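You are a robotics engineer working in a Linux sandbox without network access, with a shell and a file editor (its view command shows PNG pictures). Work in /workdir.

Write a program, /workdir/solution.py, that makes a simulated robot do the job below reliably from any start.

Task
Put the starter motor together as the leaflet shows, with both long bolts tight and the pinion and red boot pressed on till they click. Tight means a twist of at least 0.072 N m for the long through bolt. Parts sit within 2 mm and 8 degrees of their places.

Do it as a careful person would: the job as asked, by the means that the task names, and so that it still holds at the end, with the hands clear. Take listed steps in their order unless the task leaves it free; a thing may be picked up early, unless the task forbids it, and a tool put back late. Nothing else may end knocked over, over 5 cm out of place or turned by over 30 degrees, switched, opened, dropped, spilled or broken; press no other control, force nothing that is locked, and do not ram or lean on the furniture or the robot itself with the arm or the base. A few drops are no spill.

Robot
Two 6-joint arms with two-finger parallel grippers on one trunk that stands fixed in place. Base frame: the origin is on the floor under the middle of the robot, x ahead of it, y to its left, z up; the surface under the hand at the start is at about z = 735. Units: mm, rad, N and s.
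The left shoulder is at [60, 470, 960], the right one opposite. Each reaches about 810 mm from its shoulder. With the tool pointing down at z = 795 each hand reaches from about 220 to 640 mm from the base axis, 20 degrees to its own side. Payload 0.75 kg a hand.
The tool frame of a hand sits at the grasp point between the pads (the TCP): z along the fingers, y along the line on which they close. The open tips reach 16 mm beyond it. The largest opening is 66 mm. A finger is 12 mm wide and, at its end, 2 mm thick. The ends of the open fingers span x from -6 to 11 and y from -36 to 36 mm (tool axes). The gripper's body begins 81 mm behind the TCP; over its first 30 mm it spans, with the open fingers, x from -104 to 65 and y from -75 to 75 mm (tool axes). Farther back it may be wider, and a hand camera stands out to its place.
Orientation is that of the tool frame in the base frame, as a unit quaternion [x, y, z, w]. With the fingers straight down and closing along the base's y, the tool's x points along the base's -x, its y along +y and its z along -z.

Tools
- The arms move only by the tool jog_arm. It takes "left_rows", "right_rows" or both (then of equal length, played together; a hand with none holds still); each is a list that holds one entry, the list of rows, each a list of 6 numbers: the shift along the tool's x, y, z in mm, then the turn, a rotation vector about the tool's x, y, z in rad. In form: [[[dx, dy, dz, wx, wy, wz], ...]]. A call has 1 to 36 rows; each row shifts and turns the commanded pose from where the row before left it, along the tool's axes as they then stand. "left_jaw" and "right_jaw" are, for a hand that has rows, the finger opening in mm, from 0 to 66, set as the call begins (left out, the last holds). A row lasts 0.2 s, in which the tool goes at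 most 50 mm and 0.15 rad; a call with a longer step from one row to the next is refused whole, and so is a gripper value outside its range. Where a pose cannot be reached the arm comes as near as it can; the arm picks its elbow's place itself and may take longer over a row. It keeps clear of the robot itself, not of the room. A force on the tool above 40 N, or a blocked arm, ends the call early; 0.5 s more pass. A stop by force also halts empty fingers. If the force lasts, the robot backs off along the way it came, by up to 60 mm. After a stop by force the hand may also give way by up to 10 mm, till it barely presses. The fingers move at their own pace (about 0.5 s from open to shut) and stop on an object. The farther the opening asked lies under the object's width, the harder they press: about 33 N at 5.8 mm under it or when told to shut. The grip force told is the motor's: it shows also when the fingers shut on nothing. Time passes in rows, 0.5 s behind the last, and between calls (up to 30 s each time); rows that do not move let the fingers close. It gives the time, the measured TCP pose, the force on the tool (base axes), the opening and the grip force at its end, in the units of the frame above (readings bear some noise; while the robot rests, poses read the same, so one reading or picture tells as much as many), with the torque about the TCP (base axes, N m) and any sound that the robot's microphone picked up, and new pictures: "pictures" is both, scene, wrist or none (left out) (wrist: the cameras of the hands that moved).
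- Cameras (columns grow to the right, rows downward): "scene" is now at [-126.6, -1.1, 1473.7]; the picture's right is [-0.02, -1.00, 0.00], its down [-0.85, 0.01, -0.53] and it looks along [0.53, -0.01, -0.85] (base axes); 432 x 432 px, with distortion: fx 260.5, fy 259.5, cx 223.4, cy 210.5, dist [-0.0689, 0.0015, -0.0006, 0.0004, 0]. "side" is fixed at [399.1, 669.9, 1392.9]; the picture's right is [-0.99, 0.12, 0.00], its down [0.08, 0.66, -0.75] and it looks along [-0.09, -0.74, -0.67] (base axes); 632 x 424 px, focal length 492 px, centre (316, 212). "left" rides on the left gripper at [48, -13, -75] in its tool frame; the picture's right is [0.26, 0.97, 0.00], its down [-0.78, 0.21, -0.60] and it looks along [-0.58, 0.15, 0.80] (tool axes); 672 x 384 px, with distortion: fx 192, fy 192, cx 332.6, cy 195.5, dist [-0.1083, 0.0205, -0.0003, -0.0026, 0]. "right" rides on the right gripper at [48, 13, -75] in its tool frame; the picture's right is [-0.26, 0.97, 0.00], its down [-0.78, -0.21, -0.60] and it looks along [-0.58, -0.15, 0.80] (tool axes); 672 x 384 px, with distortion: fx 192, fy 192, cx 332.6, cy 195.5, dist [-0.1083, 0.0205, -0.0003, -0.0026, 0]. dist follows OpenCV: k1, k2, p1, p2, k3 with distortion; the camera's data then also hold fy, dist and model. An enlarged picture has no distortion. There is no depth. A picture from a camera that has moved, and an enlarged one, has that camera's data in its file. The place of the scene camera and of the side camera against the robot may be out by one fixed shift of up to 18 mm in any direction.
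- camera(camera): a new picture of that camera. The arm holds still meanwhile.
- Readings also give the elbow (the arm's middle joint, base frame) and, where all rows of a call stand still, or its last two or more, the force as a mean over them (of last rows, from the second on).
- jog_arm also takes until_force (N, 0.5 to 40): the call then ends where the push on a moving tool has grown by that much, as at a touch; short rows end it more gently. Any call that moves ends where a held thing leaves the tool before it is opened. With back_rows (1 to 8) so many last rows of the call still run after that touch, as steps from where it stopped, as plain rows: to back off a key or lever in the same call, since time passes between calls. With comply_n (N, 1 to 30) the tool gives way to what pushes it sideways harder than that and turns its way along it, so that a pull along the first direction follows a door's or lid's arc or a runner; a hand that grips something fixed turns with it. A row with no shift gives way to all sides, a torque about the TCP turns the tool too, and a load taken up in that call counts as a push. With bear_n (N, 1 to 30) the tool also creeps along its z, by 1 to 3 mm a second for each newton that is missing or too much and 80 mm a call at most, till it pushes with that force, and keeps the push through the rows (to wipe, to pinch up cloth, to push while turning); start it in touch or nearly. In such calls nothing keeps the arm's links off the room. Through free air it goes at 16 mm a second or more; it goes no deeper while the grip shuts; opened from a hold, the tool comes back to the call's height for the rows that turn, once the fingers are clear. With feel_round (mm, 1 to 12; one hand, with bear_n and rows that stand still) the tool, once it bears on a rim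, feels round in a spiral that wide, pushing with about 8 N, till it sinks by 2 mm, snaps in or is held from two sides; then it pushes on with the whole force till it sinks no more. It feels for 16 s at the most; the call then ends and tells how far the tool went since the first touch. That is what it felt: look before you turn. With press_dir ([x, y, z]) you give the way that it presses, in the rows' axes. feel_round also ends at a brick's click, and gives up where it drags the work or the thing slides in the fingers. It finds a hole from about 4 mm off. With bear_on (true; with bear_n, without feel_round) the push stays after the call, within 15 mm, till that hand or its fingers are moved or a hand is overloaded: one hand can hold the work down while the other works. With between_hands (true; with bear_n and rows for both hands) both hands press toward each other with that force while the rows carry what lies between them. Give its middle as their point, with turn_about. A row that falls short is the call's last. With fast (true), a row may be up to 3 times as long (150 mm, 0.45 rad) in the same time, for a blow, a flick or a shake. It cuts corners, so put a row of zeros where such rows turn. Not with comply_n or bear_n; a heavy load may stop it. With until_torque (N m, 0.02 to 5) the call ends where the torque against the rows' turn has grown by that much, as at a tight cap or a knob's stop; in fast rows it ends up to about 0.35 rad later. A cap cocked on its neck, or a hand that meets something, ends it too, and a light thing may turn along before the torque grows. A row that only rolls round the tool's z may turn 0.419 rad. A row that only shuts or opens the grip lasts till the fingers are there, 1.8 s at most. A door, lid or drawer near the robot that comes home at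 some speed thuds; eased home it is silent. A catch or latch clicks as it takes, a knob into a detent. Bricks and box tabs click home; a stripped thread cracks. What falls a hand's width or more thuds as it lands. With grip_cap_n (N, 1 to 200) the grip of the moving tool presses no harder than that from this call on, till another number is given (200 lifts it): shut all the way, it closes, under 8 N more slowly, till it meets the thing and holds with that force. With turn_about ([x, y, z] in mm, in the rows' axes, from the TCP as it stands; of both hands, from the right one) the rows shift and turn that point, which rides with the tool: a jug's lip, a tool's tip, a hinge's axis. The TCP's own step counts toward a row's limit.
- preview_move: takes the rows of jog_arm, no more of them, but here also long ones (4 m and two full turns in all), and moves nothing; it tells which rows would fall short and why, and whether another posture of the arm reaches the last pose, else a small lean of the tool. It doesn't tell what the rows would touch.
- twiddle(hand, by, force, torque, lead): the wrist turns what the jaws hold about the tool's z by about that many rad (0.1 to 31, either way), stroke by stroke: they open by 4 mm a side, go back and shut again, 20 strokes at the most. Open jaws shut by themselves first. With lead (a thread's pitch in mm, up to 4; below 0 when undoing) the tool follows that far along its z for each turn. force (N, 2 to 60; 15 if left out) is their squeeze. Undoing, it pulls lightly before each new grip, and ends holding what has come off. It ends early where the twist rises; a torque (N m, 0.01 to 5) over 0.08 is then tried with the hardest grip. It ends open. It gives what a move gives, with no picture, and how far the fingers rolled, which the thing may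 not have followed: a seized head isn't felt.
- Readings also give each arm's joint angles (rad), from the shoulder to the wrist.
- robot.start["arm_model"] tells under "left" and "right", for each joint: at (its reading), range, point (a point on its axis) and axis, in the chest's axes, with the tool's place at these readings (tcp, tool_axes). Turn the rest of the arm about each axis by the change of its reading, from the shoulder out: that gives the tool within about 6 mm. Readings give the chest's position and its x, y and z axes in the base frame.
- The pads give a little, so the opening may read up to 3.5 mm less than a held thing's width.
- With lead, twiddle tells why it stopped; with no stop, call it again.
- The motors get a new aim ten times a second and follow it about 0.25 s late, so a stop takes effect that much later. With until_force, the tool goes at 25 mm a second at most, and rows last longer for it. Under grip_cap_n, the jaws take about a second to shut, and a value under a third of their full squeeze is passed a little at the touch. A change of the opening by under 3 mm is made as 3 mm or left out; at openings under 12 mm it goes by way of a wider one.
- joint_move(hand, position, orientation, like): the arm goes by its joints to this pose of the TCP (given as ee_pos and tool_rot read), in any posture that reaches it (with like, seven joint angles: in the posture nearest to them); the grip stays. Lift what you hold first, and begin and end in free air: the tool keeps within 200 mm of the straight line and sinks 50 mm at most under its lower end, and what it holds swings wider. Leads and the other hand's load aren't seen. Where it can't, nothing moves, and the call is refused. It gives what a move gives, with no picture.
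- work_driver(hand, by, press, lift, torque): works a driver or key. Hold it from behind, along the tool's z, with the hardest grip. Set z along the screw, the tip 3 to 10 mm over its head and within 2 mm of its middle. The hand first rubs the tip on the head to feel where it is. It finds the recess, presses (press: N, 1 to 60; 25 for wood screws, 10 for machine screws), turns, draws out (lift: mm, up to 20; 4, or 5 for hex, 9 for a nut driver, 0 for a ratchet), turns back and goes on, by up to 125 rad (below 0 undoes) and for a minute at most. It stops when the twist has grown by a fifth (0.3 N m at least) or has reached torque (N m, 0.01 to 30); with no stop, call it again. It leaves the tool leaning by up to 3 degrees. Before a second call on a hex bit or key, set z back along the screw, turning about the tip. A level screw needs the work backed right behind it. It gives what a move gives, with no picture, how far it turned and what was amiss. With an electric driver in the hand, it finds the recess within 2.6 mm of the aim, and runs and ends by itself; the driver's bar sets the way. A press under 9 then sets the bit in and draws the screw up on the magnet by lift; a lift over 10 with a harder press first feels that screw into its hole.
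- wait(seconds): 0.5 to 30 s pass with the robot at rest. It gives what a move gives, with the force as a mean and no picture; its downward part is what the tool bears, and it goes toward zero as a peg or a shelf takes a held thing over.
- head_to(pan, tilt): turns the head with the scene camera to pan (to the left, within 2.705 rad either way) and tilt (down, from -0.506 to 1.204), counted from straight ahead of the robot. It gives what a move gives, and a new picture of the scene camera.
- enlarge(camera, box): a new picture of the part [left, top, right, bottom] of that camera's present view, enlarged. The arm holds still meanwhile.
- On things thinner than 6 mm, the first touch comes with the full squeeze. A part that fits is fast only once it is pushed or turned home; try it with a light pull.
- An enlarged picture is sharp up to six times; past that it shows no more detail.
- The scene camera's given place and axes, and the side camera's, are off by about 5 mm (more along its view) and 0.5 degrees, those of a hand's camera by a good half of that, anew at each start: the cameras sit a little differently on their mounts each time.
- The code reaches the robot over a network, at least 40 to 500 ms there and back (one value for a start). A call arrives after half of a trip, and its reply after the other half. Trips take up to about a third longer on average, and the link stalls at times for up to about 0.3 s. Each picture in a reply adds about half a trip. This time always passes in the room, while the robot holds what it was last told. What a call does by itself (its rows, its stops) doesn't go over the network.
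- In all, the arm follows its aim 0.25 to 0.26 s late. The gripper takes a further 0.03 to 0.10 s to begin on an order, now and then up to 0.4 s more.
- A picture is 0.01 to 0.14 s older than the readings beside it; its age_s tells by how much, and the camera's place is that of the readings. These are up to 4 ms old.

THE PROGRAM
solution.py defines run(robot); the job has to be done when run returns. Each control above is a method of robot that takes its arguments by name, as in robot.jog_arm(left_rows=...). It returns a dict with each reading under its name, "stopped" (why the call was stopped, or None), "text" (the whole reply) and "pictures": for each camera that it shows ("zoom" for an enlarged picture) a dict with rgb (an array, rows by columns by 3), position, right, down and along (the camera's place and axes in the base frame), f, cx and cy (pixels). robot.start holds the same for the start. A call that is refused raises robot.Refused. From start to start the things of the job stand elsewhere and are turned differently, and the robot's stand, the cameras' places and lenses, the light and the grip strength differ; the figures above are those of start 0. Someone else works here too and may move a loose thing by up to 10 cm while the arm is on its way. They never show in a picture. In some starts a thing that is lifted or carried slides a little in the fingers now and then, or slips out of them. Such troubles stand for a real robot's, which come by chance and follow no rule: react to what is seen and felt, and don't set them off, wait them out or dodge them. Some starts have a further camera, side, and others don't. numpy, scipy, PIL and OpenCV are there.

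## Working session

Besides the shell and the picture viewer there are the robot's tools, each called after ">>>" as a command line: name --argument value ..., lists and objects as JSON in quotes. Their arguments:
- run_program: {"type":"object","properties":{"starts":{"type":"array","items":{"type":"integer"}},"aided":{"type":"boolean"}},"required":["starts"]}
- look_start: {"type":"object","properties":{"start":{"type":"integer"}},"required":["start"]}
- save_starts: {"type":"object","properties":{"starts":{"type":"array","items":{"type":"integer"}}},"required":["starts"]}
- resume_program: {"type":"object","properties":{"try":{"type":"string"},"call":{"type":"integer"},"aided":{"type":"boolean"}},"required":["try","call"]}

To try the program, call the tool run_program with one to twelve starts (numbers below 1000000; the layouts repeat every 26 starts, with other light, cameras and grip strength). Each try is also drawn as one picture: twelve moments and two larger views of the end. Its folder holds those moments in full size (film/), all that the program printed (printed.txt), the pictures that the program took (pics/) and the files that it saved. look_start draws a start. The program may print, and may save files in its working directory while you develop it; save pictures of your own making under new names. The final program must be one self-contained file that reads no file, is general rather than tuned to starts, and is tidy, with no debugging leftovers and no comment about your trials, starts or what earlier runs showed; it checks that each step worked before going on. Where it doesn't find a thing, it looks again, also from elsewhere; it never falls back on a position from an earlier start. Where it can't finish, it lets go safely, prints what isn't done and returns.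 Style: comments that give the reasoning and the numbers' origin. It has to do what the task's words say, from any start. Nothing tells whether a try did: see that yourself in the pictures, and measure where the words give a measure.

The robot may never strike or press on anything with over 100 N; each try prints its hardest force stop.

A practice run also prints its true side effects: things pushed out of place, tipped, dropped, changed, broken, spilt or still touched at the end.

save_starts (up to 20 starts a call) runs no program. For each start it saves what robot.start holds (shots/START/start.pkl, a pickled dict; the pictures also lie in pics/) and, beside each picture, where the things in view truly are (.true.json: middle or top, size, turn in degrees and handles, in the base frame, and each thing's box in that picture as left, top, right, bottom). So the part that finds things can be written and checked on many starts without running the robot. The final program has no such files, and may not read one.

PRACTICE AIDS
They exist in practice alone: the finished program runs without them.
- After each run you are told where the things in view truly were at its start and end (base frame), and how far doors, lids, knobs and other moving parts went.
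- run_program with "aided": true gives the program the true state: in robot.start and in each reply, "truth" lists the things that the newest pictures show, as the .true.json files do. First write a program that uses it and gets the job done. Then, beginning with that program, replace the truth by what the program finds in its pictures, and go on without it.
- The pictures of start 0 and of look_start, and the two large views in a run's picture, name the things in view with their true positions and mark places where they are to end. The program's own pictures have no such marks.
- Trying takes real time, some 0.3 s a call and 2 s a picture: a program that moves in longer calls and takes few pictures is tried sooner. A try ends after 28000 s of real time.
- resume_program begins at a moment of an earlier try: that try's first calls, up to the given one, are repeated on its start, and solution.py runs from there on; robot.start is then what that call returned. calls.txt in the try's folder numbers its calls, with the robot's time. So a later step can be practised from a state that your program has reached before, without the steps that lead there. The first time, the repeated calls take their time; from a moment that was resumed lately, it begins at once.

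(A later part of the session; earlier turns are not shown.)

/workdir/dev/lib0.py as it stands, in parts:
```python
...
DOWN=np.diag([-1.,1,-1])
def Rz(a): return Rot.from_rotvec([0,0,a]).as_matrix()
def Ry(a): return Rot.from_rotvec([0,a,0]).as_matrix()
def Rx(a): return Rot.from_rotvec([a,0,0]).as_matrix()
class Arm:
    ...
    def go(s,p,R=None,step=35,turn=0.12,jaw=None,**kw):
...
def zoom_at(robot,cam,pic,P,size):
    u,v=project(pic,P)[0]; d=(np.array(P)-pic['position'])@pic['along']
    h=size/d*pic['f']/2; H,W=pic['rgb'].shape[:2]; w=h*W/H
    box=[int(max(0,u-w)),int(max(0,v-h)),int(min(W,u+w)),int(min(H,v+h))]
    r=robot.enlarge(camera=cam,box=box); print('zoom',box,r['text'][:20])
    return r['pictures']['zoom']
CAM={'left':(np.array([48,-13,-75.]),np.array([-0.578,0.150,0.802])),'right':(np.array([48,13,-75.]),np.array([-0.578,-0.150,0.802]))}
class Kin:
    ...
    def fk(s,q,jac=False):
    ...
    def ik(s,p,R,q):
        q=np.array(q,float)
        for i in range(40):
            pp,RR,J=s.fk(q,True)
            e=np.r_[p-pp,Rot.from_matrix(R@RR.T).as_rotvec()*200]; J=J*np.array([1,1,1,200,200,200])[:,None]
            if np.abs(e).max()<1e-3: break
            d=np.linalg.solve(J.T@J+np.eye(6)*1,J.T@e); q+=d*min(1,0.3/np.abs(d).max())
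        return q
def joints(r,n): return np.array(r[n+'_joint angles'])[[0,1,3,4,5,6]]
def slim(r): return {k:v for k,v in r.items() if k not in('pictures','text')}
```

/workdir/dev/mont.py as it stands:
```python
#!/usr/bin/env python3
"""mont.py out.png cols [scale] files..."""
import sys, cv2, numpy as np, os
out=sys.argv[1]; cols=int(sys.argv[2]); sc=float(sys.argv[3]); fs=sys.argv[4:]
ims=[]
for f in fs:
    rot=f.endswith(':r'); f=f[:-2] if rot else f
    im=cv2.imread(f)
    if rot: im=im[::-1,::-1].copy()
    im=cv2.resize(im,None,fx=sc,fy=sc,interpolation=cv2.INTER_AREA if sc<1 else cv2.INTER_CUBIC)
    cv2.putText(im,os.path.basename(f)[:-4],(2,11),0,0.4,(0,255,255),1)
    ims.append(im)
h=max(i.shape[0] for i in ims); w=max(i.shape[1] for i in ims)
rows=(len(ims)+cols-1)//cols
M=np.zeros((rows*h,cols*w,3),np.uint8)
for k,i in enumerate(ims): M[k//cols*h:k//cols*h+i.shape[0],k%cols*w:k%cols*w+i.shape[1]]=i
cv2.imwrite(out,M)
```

```bash
cd /workdir; find . -name fric.pkl; cat > /tmp/f.py <<'E'
import sys,glob; sys.path.insert(0,'/workdir/dev')
from lib0 import *
np.set_printoptions(precision=1,suppress=True,linewidth=170)
m,st,log=pickle.load(open(glob.glob('/workdir/runs/006*/**/fric.pkl',recursive=True)[0],'rb'))
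K=Kin(m['right']); qp=None;qcp=None
for i,(tag,p,R,r) in enumerate(log):
    q=joints(r,'right'); qc=K.ik(p,R,q)
    pf,Rf,J=K.fk(q,True); J=J*np.array([.001]*3+[1]*3)[:,None]
    tau=J.T@np.r_[r['right_contact_force'],r['right_wrist_torque']]
    if qp is not None and (i<36 or i%2==0): print(tag[:6].ljust(6),'dqc',((qc-qcp)*1e3).round(0),'e',((qc-q)*1e3).round(0),'tau',tau.round(1), 'fk',(pf-r['right_ee_pos']))
    qp=q;qcp=qc
E
python3 /tmp/f.py
```

```text
./runs/006_start0/fric.pkl
wait1  dqc [-0.  0. -0.  0.  0.  0.] e [-5. 10. -8. -1.  5. -5.] tau [0.5 0.3 1.6 0.2 1.1 0. ] fk [-0.1  0.4  0.2]
wait2  dqc [-0.  0. -0. -0.  0. -0.] e [-3.  4.  1. -1. -2. -5.] tau [-0.1  0.4  1.1  0.   0.7  0. ] fk [ 0.1 -0.3 -0.6]
wait4  dqc [-0. -0.  0.  0. -0. -0.] e [-3.  3.  3. -1. -2. -5.] tau [-0.4  0.   0.6 -0.1  0.4  0. ] fk [ 0.   0.  -0.2]
wait10 dqc [ 0.  0. -0. -0.  0.  0.] e [-3.  1.  4. -1. -3. -5.] tau [ 0.1 -0.   0.6  0.   0.5 -0. ] fk [-0.4  0.   0.1]
big    dqc [ -21. -145.  152.  239. -279.  246.] e [ -3. -36.  17.   1. -14.   5.] tau [-0.1  0.1 -1.5  0.1 -1.1 -0. ] fk [-0.3  0.4  0. ]
big    dqc [ -47.   47. -170. -191.  365. -179.] e [ 0.  6. -1. -8. -3. -5.] tau [-0.   0.4  1.8  0.   1.2  0. ] fk [ 0.5 -0.6 -0.5]
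big    dqc [ 133.   28.  153.  -77. -217.  119.] e [  3.   5.  21.  -2. -13.  -1.] tau [ 0.1 -0.6 -0.6  0.  -0.2 -0. ] fk [0.3 0.4 0.2]
wait1  dqc [-0.  0. -0.  0.  0. -0.] e [  3.   3.  19.  -1. -11.  -1.] tau [ 0.3 -0.4  0.   0.1  0.2  0. ] fk [ 0.6  0.3 -0. ]
wait2  dqc [-0.  0. -0.  0.  0. -0.] e [  2.   2.  17.  -1. -11.  -3.] tau [-0.  -0.4 -0.  -0.   0.2 -0. ] fk [-0.2  0.3 -0.2]
wait4  dqc [-0.  0. -0.  0.  0. -0.] e [  2.  -0.  15.  -1. -11.  -3.] tau [-0.3 -0.2  0.3 -0.1  0.3  0. ] fk [-0.2 -0.2 -0.6]
wait10 dqc [-0.  0. -0.  0.  0. -0.] e [  2.  -2.  15.  -1. -10.  -3.] tau [ 0.  -0.2  0.1  0.   0.1  0. ] fk [ 0.4 -0.2  0. ]
big    dqc [-143. -197.  103.  327. -123. -285.] e [ -4. -35.  12.   6.  -5.  -7.] tau [-0.3  0.2 -1.3  0.  -1.   0. ] fk [ 0.4 -0.4 -0.9]
big    dqc [  54.  121.   28. -195. -150.  269.] e [  6.  11.  14. -13. -11.  16.] tau [-0.4 -0.7 -0.3 -0.   0.1  0.1] fk [-0.3  0.   0.1]
big    dqc [ 108.   49. -337. -121.  413.  155.] e [  6.  11. -15.  -4.  10.   6.] tau [-0.4  0.1  1.6 -0.1  1.2 -0. ] fk [ 0.1 -0.1 -0.4]
wait1  dqc [ 0.  0. -0. -0.  0.  0.] e [ 6. 10. -8. -2.  5.  4.] tau [-0.1  0.3  1.4  0.   1.  -0. ] fk [ 0.8 -0.3  0.2]
wait2  dqc [-0.  0. -0.  0.  0.  0.] e [ 4.  6. -3. -2. -2.  2.] tau [0.1 0.4 1.5 0.1 1.  0. ] fk [ 0.1 -0.2 -0.6]
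wait4  dqc [-0.  0. -0.  0.  0. -0.] e [ 2.  4.  0. -2. -4.  2.] tau [-0.   0.   0.9  0.   0.7  0. ] fk [-0.7  0.2 -1. ]
wait10 dqc [ 0. -0.  0. -0. -0.  0.] e [ 2.  3.  4. -0. -6.  2.] tau [-0.1 -0.2  0.5 -0.   0.5 -0. ] fk [-0.  -0.5  0.3]
big    dqc [ -99. -161.  490.  119. -582. -281.] e [ -2. -33.  19.  -3. -16.   6.] tau [ 0.1 -0.  -1.5  0.1 -0.9 -0. ] fk [0.1 0.1 0.2]
big    dqc [ 120.  168. -467.  -56.  663.  392.] e [ 2. 10. -8.  4.  3.  5.] tau [ 0.5  0.7  2.   0.1  1.3 -0. ] fk [-0.7  0.2 -0.3]
big    dqc [ -68. -231.  548. -128. -645.   20.] e [ -6. -36.  23.   1. -21.  -6.] tau [ 0.   0.  -1.2  0.  -0.7  0. ] fk [ 0.2 -0.   0.4]
wait1  dqc [ 0.  0. -0. -0.  0.  0.] e [ -3. -31.   8.   3.  -2.  -2.] tau [-0.  -0.1 -1.4 -0.1 -0.8 -0. ] fk [-0.2 -0.2 -0.4]
wait2  dqc [ 0.  0. -0. -0.  0.  0.] e [ -3. -29.   6.   3.  -0.  -2.] tau [-0.1  0.1 -1.3 -0.1 -0.8 -0. ] fk [-0.3  0.2 -0.3]
wait4  dqc [ 0.  0. -0. -0.  0.  0.] e [ -3. -26.   4.   3.  -0.  -2.] tau [ 0.4  0.4 -0.6  0.  -0.5 -0. ] fk [-0.3  0.3  0.2]
wait10 dqc [-0.  0. -0. -0.  0.  0.] e [ -1. -22.   2.   1.   2.  -2.] tau [ 0.4  0.3 -0.3  0.1 -0.3  0. ] fk [-0.1 -0.  -0.4]
big    dqc [ -18.  100.  -78.   65.   50. -319.] e [-4. 11. -9.  1.  7. -5.] tau [ 0.2 -0.3  0.8  0.1  0.5 -0. ] fk [ 0.   0.4 -0.4]
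big    dqc [ 108.  199. -475.  -14.  508.   -8.] e [ 5. 11. -7. -0.  3. -3.] tau [-0.2  1.   2.2  0.   1.3  0. ] fk [ 0.4 -0.1  0. ]
big    dqc [ -62.  -36.   34.  102.  -95. -120.] e [ -5. -28.  16.   8. -14.  -6.] tau [ 0.3 -0.3 -1.6  0.1 -1.1 -0. ] fk [0.  0.5 0.1]
wait1  dqc [ 0.  0. -0. -0.  0.  0.] e [ -3. -26.  14.   6. -13.  -4.] tau [ 0.3 -0.5 -1.5  0.1 -0.9 -0. ] fk [ 0.7 -0.1  0.7]
wait2  dqc [-0. -0.  0.  0. -0. -0.] e [ -3. -26.  12.   4. -13.  -4.] tau [-0.1 -0.5 -1.3  0.  -0.8  0. ] fk [ 0.   0.1 -0.1]
wait4  dqc [ 0.  0. -0. -0.  0.  0.] e [ -3. -25.  11.   4. -11.  -4.] tau [ 0.2  0.2 -0.7  0.  -0.7  0. ] fk [ 0.   0.4 -0.3]
wait10 dqc [ 0.  0. -0. -0.  0.  0.] e [ -2. -19.   9.   4. -11.  -4.] tau [-0.1 -0.1 -0.9  0.  -0.7  0. ] fk [0.2 0.3 0.8]
big    dqc [-104.  -65.   49.   -2.  -29.  -21.] e [ -6. -36.   9.  -1.  -7.  -4.] tau [-0.2  0.2 -1.5 -0.  -1.2  0. ] fk [-0.2 -0.1 -0.4]
big    dqc [  70.  -50.  164.  -51. -125.  207.] e [  5. -35.  13.  -9.  -8.   9.] tau [-0.3  0.5 -1.2 -0.  -1.   0. ] fk [-0.1  0.   0.2]
small  dqc [-2.  2. -4.  0.  2. -2.] e [  2. -31.   6.  -2.  -4.  -2.] tau [ 0.5  0.3 -0.7  0.2 -0.6  0. ] fk [0.4 0.1 0.5]
small  dqc [-2.  2. -4.  0.  2. -2.] e [  0. -29.   3.  -2.  -3.  -4.] tau [ 0.5  0.5 -0.2  0.1 -0.4 -0. ] fk [0.3 0.1 0.2]
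small  dqc [-2.  2. -4.  0.  2. -2.] e [ -3. -25.  -3.  -1.   0.  -5.] tau [ 0.5  0.5  0.1  0.1 -0.2 -0. ] fk [ 0.2  0.2 -0.1]
small  dqc [-2.  2. -4.  0.  2. -2.] e [ -3. -19.  -2.  -0.  -1.  -4.] tau [0.1 0.3 0.8 0.  0.4 0. ] fk [0.1 0.6 0.7]
small  dqc [-2.  2. -4.  0.  2. -2.] e [ -2. -15.  -2.   1.  -3.  -3.] tau [ 0.   1.5  1.7 -0.   0.6  0. ] fk [ 0.3 -0.1 -0.1]
small  dqc [-2.  2. -4.  0.  2. -2.] e [ -2. -11.  -1.  -0.  -6.   0.] tau [-0.   0.7  1.5 -0.   0.8  0. ] fk [-0.6  0.2 -0.3]
small  dqc [-2.  2. -4.  0.  2. -2.] e [-3. -6. -1.  0. -4. -3.] tau [ 0.3  0.7  1.8  0.1  1.  -0. ] fk [ 0.2  0.1 -0.1]
small  dqc [ 2. -2.  4. -0. -2.  2.] e [ -0. -11.   6.  -0.  -7.   0.] tau [-0.4 -0.3 -0.8 -0.1 -0.5 -0. ] fk [-0.1  0.  -0.5]
small  dqc [ 2. -2.  4. -0. -2.  2.] e [  3. -14.   9.  -1.  -7.   4.] tau [ 0.3 -0.5 -1.3  0.1 -0.7  0. ] fk [-0.2 -0.1  0. ]
small  dqc [ 2. -2.  4. -0. -2.  2.] e [  4. -18.   9.  -2.  -5.   2.] tau [ 0.  -0.2 -1.2  0.  -0.7  0. ] fk [-0.   0.1 -0.1]
small  dqc [ 2. -2.  4. -0. -2.  2.] e [  4. -22.   9.  -3.  -7.   4.] tau [-0.1 -0.1 -1.4 -0.  -0.9  0. ] fk [-0.6 -0.1 -0.6]
small  dqc [ 2. -2.  4. -0. -2.  2.] e [  5. -24.  12.  -4.  -8.   3.] tau [-0.2  0.3 -1.3 -0.  -1.   0. ] fk [0.1 0.5 0.7]
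small  dqc [ 2. -2.  4. -0. -2.  2.] e [  3. -28.  13.  -2.  -8.   0.] tau [ 0.5 -0.6 -1.9  0.2 -1.  -0. ] fk [-0.2 -0.  -0.5]
small  dqc [ 1.  2. -4. -0.  2.  2.] e [  4. -21.   4.  -3.  -4.   2.] tau [-0.2  0.6 -0.2 -0.1 -0.3  0. ] fk [-0.4  0.5  0.7]
small  dqc [ 1.  2. -4. -0.  2.  1.] e [  4. -17.  -4.  -2.  -0.   1.] tau [-0.7  0.5  0.8 -0.2  0.3 -0. ] fk [ 0.3 -0.3  0.1]
small  dqc [ 1.  2. -4. -0.  2.  1.] e [  2. -12.  -1.  -2.  -4.   2.] tau [ 0.   0.4  0.9  0.   0.5 -0. ] fk [-0.4  0.8  0.2]
small  dqc [ 1.  2. -4. -0.  2.  1.] e [ 3. -7. -3. -1. -1.  2.] tau [-0.1  0.7  1.3 -0.   0.6 -0. ] fk [ 0.1 -0.2 -0.2]
small  dqc [ 1.  2. -4. -0.  2.  1.] e [ 5. -2. -2. -2. -1.  3.] tau [ 0.1  0.9  1.9  0.1  1.  -0. ] fk [ 0.9 -0.   0.2]
small  dqc [ 1.  2. -4. -0.  2.  1.] e [ 3.  2. -4. -2. -0.  4.] tau [-0.1  0.4  1.4  0.   0.8 -0. ] fk [-0.1  0.7  0.4]
small  dqc [-1. -2.  4.  0. -2. -1.] e [ 1. -2.  5. -2. -4. -0.] tau [-0.8  0.3  0.4 -0.2  0.2  0. ] fk [-0.2  0.4  0.2]
small  dqc [-1. -2.  4.  0. -2. -1.] e [-2. -7. 13. -1. -8. -3.] tau [-0.1 -0.6 -0.6 -0.  -0.2  0. ] fk [-0.1  0.4  0.4]
small  dqc [-1. -2.  4.  0. -2. -1.] e [ -5. -12.  11.   1.  -7.  -5.] tau [ 0.1 -0.6 -1.1 -0.1 -0.5 -0. ] fk [0.  0.1 0.1]
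small  dqc [-1. -2.  4.  0. -2. -1.] e [ -3. -17.  12.   1.  -8.  -2.] tau [ 0.4 -0.5 -1.2  0.1 -0.7 -0. ] fk [ 0. -0. -0.]
small  dqc [-1. -2.  4.  0. -2. -1.] e [ -1. -19.  11.   1.  -9.  -2.] tau [-0.1 -0.8 -1.7 -0.1 -0.9 -0. ] fk [-0.  -0.2  0.1]
small  dqc [-1. -2.  4.  0. -2. -2.] e [ -2. -24.  13.   2.  -8.  -3.] tau [-0.   0.3 -1.1 -0.  -0.8 -0. ] fk [0.7 0.1 0.3]
small  dqc [ 0. -3. -2.  0.  5. -0.] e [ -1. -29.   5.   2.  -0.  -1.] tau [ 0.5  1.2  0.2  0.1 -0.4 -0. ] fk [0.5 0.2 0.5]
small  dqc [ 0. -3. -2.  0.  5. -0.] e [ -1. -35.   1.   2.  -2.  -1.] tau [-0.3  1.3  0.7 -0.1 -0.1 -0. ] fk [-0.2  0.1 -0.3]
small  dqc [ 0. -3. -2.  0.  5. -0.] e [ -1. -34.  -1.   2.  -5.  -2.] tau [ 0.3  0.9  0.5  0.1 -0.   0. ] fk [ 0.  -0.1  0.1]
small  dqc [ 0. -3. -3.  0.  5. -0.] e [ -1. -32.  -4.   2.  -1.  -2.] tau [ 0.3  0.6  0.1  0.1 -0.2  0. ] fk [-0.   0.1 -0.3]
small  dqc [ 0. -3. -3.  0.  5. -0.] e [ -1. -32.  -5.   2.  -3.  -2.] tau [0.2 1.6 1.1 0.  0.2 0. ] fk [0.  0.3 0.2]
small  dqc [ 0. -3. -3.  0.  5. -0.] e [ -1. -35.  -3.   2.  -4.  -2.] tau [ 0.2  1.7  1.   0.1  0.  -0. ] fk [-0.3 -0.6 -0.8]
small  dqc [-0.  3.  3. -0. -5.  0.] e [ -1. -28.   4.   2. -10.  -2.] tau [ 0.1  0.2 -0.7  0.  -0.6 -0. ] fk [-0.2 -0.1 -0.2]
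small  dqc [-0.  3.  3. -0. -5.  0.] e [ -1. -21.  10.   2.  -8.  -2.] tau [-0.4 -0.  -1.5 -0.2 -1.  -0. ] fk [0.2 0.1 0.8]
small  dqc [-0.  3.  2. -0. -5.  0.] e [ -1. -15.   8.   2.  -8.  -2.] tau [ 0.  -0.  -1.3  0.  -0.8  0. ] fk [-0.1  0.   0. ]
small  dqc [-0.  3.  2. -0. -5.  0.] e [ -1. -10.  11.   2.  -8.  -1.] tau [-0.1 -0.2 -1.2 -0.  -0.7 -0. ] fk [-0.2  0.  -0.2]
small  dqc [-0.  3.  2. -0. -5.  0.] e [-1. -4. 14.  2. -7. -1.] tau [ 0.1 -0.1 -0.3 -0.  -0.1 -0. ] fk [0.2 0.4 0.4]
small  dqc [-0.  3.  2. -0. -5.  0.] e [ -1.   2.  17.   2. -11.  -1.] tau [ 0.8 -0.9 -1.2  0.2 -0.5 -0. ] fk [-0.   0.2  0.4]
```

```bash
cd /workdir; cat >> dev/lib0.py <<'E'
def unit(v): v=np.array(v,float); return v/np.linalg.norm(v)
def tool_R(yaw,tilt,roll=0):
    """yaw: heading of tool -x ; tilt>0: fingers lean toward heading"""
    return Rz(yaw)@Ry(-tilt)@Rx(roll)@DOWN
def view_pose(name,P,R,dist,ray=(-0.2,0,0.98)):
    c=CAM[name][0]; return np.array(P)-R@(c+unit(ray)*dist)
def reachable(A,p,R):
    sh=np.array([60,470 if A.n=='left' else -470,960.]); return np.linalg.norm(p-200*R[:,2]-sh)<598
LOG=[]
def shot(robot,A,P,R,dist,size,tag,ray=(-0.2,0,0.98),jaw=None):
    p=view_pose(A.n,P,R,dist,ray)
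    if not reachable(A,p,R): print('skip',tag); return
    A.go(p+[0,0,5],R,jaw=jaw)
    r=robot.wait(seconds=1.5)
    c=CAM[A.n][0]; pp,RR=np.array(r[A.n+'_ee_pos']),Rot.from_quat(r[A.n+'_tool_rot']).as_matrix()
    pic=dict(robot.start['pictures'][A.n]); p0=np.array(robot.start[A.n+'_ee_pos']); R0=Rot.from_quat(robot.start[A.n+'_tool_rot']).as_matrix()
    M=RR@R0.T
    pic['position']=pp+M@(pic['position']-p0)
    for k in('right','down','along'): pic[k]=M@pic[k]
    z=zoom_at(robot,A.n,pic,P,size)
    LOG.append(dict(tag=tag,arm=A.n,r=slim(r),pic=z,cmd=(A.p.copy(),A.R.copy())))
def save(robot,name='log.pkl'):
    pickle.dump(dict(start={k:v for k,v in robot.start.items()},log=LOG),open(name,'wb'))
E
cat dev/lib0.py > solution.py; cat >> solution.py <<'E'
def run(robot):
    L=Arm(robot,'left'); R=Arm(robot,'right')
    B=[402,-30,757]
    d=np.radians
    L.go([330,380,1000])
    for yaw,tilt,dist,roll in [(0,-12,135,0),(45,-12,135,0),(45,10,135,0),(45,30,150,0),(90,30,150,0),(90,0,135,0),(140,10,135,0),(200,-20,140,0),(225,-35,150,0),(225,-50,170,0),(270,-40,170,0),(180,-40,170,0),(90,0,200,0),(0,25,150,0),(0,40,170,0),(-45,0,135,0),(50,20,250,0),(50,10,150,20),(50,10,150,-20)]:
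        shot(robot,R,B,tool_R(d(yaw),d(tilt),d(roll)),dist,112,'bracket')
    R.go([330,-380,1000],DOWN)
    for yaw,tilt,dist,roll in [(0,10,135,0),(-45,10,135,0),(-45,30,150,0),(-90,30,150,0),(-90,10,135,0),(-140,0,135,0),(-200,-25,140,0),(-225,-35,150,0),(-225,-50,170,0),(-270,-40,170,0),(-180,-40,170,0),(-90,20,200,0),(0,25,150,0),(0,40,170,0),(-50,20,250,0),(-50,20,150,20),(-50,20,150,-20)]:
        shot(robot,L,B,tool_R(d(yaw),d(tilt),d(roll)),dist,112,'bracket')
    save(robot)
E
```

```text
(no output)
```

>>> run_program --starts '[0]'

```text
start 0: the program ran to its end; ended at 176 s after 104 calls; force stops 0; side effects: none; picture: runs/007_start0/film.png
truly, at the start (base frame, mm): starter end bracket middle [412.0, -30.0, 756.0], turned -90.0 degrees; ball bearing middle [355.0, 70.0, 756.0], turned -90.0 degrees; brown brush holder middle [355.0, 145.0, 758.0], turned -90.0 degrees; carbon brush middle [484.0, -100.0, 751.0], turned 160.0 degrees; carbon brush middle [507.0, 285.0, 741.0], turned 46.0 degrees; starter armature middle [515.0, 226.0, 795.0], turned 148.0 degrees; red seal ring middle [355.0, 225.0, 754.0], turned -90.0 degrees; black magnet housing middle [356.0, 310.0, 763.0], turned -54.0 degrees; brass shim middle [355.0, -125.0, 754.0], turned -90.0 degrees; starter nose cover middle [393.0, -205.0, 756.0], turned 12.0 degrees; long through bolt middle [485.0, -235.0, 782.0], turned -90.0 degrees; long through bolt middle [485.0, -285.0, 782.0], turned -90.0 degrees; steel pinion middle [557.0, 29.0, 741.0], turned 46.0 degrees; red terminal boot middle [323.0, 73.0, 752.0], turned -171.0 degrees; starter parts board middle [385.0, -30.0, 765.0], turned -90.0 degrees; green cross screwdriver middle [280.0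, -180.0, 760.0], turned -90.0 degrees
truly, at the end (base frame, mm): starter end bracket middle [412.0, -30.0, 756.0], turned -90.0 degrees; ball bearing middle [355.0, 70.0, 756.0], turned -90.0 degrees; brown brush holder middle [355.0, 145.0, 758.0], turned -90.0 degrees; carbon brush middle [484.0, -100.0, 751.0], turned 160.0 degrees; carbon brush middle [507.0, 285.0, 741.0], turned 46.0 degrees; starter armature middle [515.0, 226.0, 795.0], turned 148.0 degrees; red seal ring middle [355.0, 225.0, 754.0], turned -90.0 degrees; black magnet housing middle [356.0, 310.0, 763.0], turned -54.0 degrees; brass shim middle [355.0, -125.0, 754.0], turned -90.0 degrees; starter nose cover middle [393.0, -205.0, 756.0], turned 12.0 degrees; long through bolt middle [485.0, -235.0, 782.0], turned -90.0 degrees; long through bolt middle [485.0, -285.0, 782.0], turned -90.0 degrees; steel pinion middle [557.0, 29.0, 741.0], turned 46.0 degrees; red terminal boot middle [323.0, 73.0, 752.0], turned -171.0 degrees; starter parts board middle [385.0, -30.0, 765.0], turned -90.0 degrees; green cross screwdriver middle [280.0, -180.0, 760.0], turned -90.0 degrees
822.1] err [1.5 1.2 2.8] [-0.11  0.02 -0.01] F [-4.6, 8.0, 0.4] w 65.9 None t 99.4
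zoom [173, 13, 473, 185] 1.91 times; it has a
left cmd [418.8 -28.4 822.1] err [-2.  -0.1 -1.7] [ 0.53 -0.02  0.09] F [-1.6, 2.1, 1.2] w 65.9 None t 104.2
zoom [173, 21, 474, 193] 1.93 times; it has a
left cmd [396.8  -6.4 833.3] err [  1.3   3.1 -14.9] [1.47 0.99 0.37] F [3.5, -4.2, -1.7] w 65.9 None t 108.3
zoom [173, 39, 455, 200] 2.10 times; it has a
left cmd [415.   -9.6 833.3] err [-1.3  0.8  4.6] [-0.08 -0.35  0.26] F [-4.3, 3.6, 0.3] w 65.9 None t 113.1
zoom [189, 20, 460, 175] 2.13 times; it has a
left cmd [415.  -40.7 822.1] err [ 1.7 -0.2  5. ] [-0.63 -0.24  0.02] F [-6.2, 7.0, 0.3] w 65.9 None t 117.1
zoom [172, 16, 468, 185] 1.95 times; it has a
skip bracket
left cmd [355.8 -27.  809.9] err [  0.6   4.4 -16.4] [1.62 0.82 0.62] F [2.6, -5.6, -0.8] w 65.9 None t 123.9
zoom [169, 7, 497, 194] 1.75 times; it has a
left cmd [3.532e+02 4.000e-01 8.106e+02] err [ -1.5   1.7 -11.8] [1.38 0.73 0.32] F [2.3, -4.4, -1.8] w 65.9 None t 128.1
zoom [178, 13, 474, 182] 1.94 times; it has a
left cmd [336.8  16.8 810.1] err [  0.7   1.6 -11.2] [1.29 0.99 0.4 ] F [2.4, -3.8, -3.1] w 65.9 None t 132.3
zoom [198, 25, 455, 172] 2.25 times; it has a
left cmd [389.   39.6 823.1] err [-43.2 -13.7 -23. ] [-5.02 -2.81 32.42] F [0.5, -0.4, -2.2] w 65.9 None t 136.3
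zoom [189, 21, 451, 171] 2.20 times; it has a
left cmd [332.4 -43.  823.1] err [ 16.2 -25.3   4. ] [-6.59 -3.84 25.54] F [-1.6, 8.7, 1.1] w 65.9 None t 142.5
zoom [193, 50, 427, 184] 2.54 times; it has a
left cmd [415.    3.8 878.4] err [-21.   12.  -18.2] [-4.77 -3.28 25.13] F [3.6, -4.0, -2.2] w 65.9 None t 149.1
zoom [210, 51, 424, 174] 2.78 times; it has a
left cmd [387.9 -17.  834.8] err [-1.8  0.   3.7] [-6.81 -3.83 25.38] F [-2.4, 6.5, 0.2] w 65.9 None t 155.4
zoom [193, 11, 474, 171] 2.03 times; it has a
left cmd [353.9 -17.  841.1] err [ -0.8 -15.8   0.5] [-6.78 -3.37 25.72] F [-2.1, 7.9, 0.3] w 65.9 None t 159.4
zoom [207, 23, 457, 166] 2.29 times; it has a
left cmd [373.4  24.3 921. ] err [-28.5  -3.3 -19. ] [-5.2  -3.73 25.82] F [2.5, -4.8, -0.9] w 65.9 None t 164.6
zoom [231, 57, 403, 155] 3.49 times; it has a
left cmd [387.5 -32.  835.9] err [3.9 1.  4.8] [-6.72 -3.63 25.6 ] F [-2.7, 7.5, 0.5] w 65.9 None t 168.7
zoom [178, 4, 464, 168] 1.98 times; it has a
left cmd [427.2  -2.7 827.5] err [-16.2  14.3 -16.2] [-4.64 -3.01 25.06] F [3.4, -4.0, -1.9] w 65.9 None t 173.3
zoom [168, 26, 459, 192] 2.01 times; it has a
```

```bash
cd /workdir; d=$(ls -d runs/* | tail -1); echo $d; python3 dev/mont.py /tmp/a.png 5 0.48 $d/pics/*zoom.png
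```

```text
runs/007_start0
```

View /tmp/a.png

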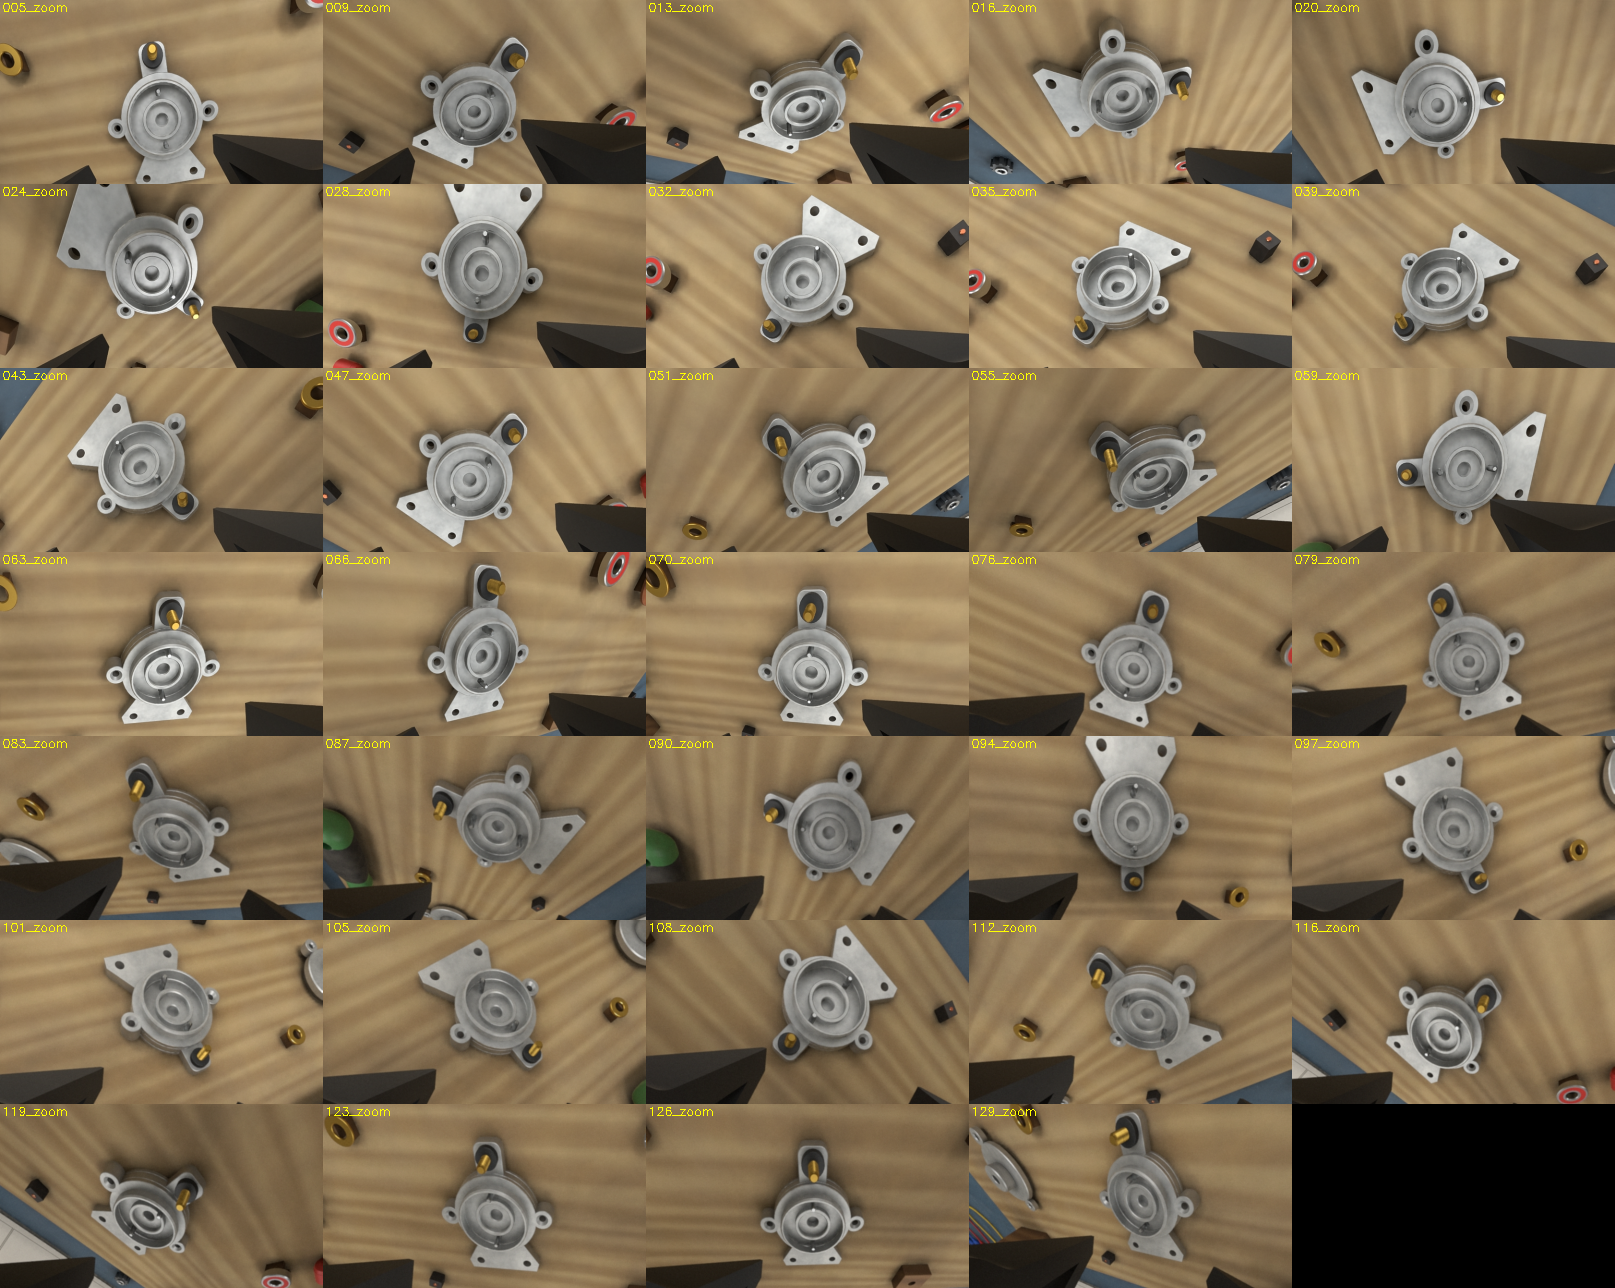

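```bash
cd /workdir; rm /tmp/a.png; python3 - <<'E'
import cv2,numpy as np
a=cv2.imread('runs/007_start0/pics/005_zoom.png')[60:384,190:490]
b=cv2.imread('runs/007_start0/pics/055_zoom.png')[60:384,220:520]
cv2.imwrite('/tmp/a.png',cv2.resize(np.hstack([a,b]),None,fx=2.6,fy=2.6,interpolation=cv2.INTER_CUBIC))
E
```

```text
(no output)
```

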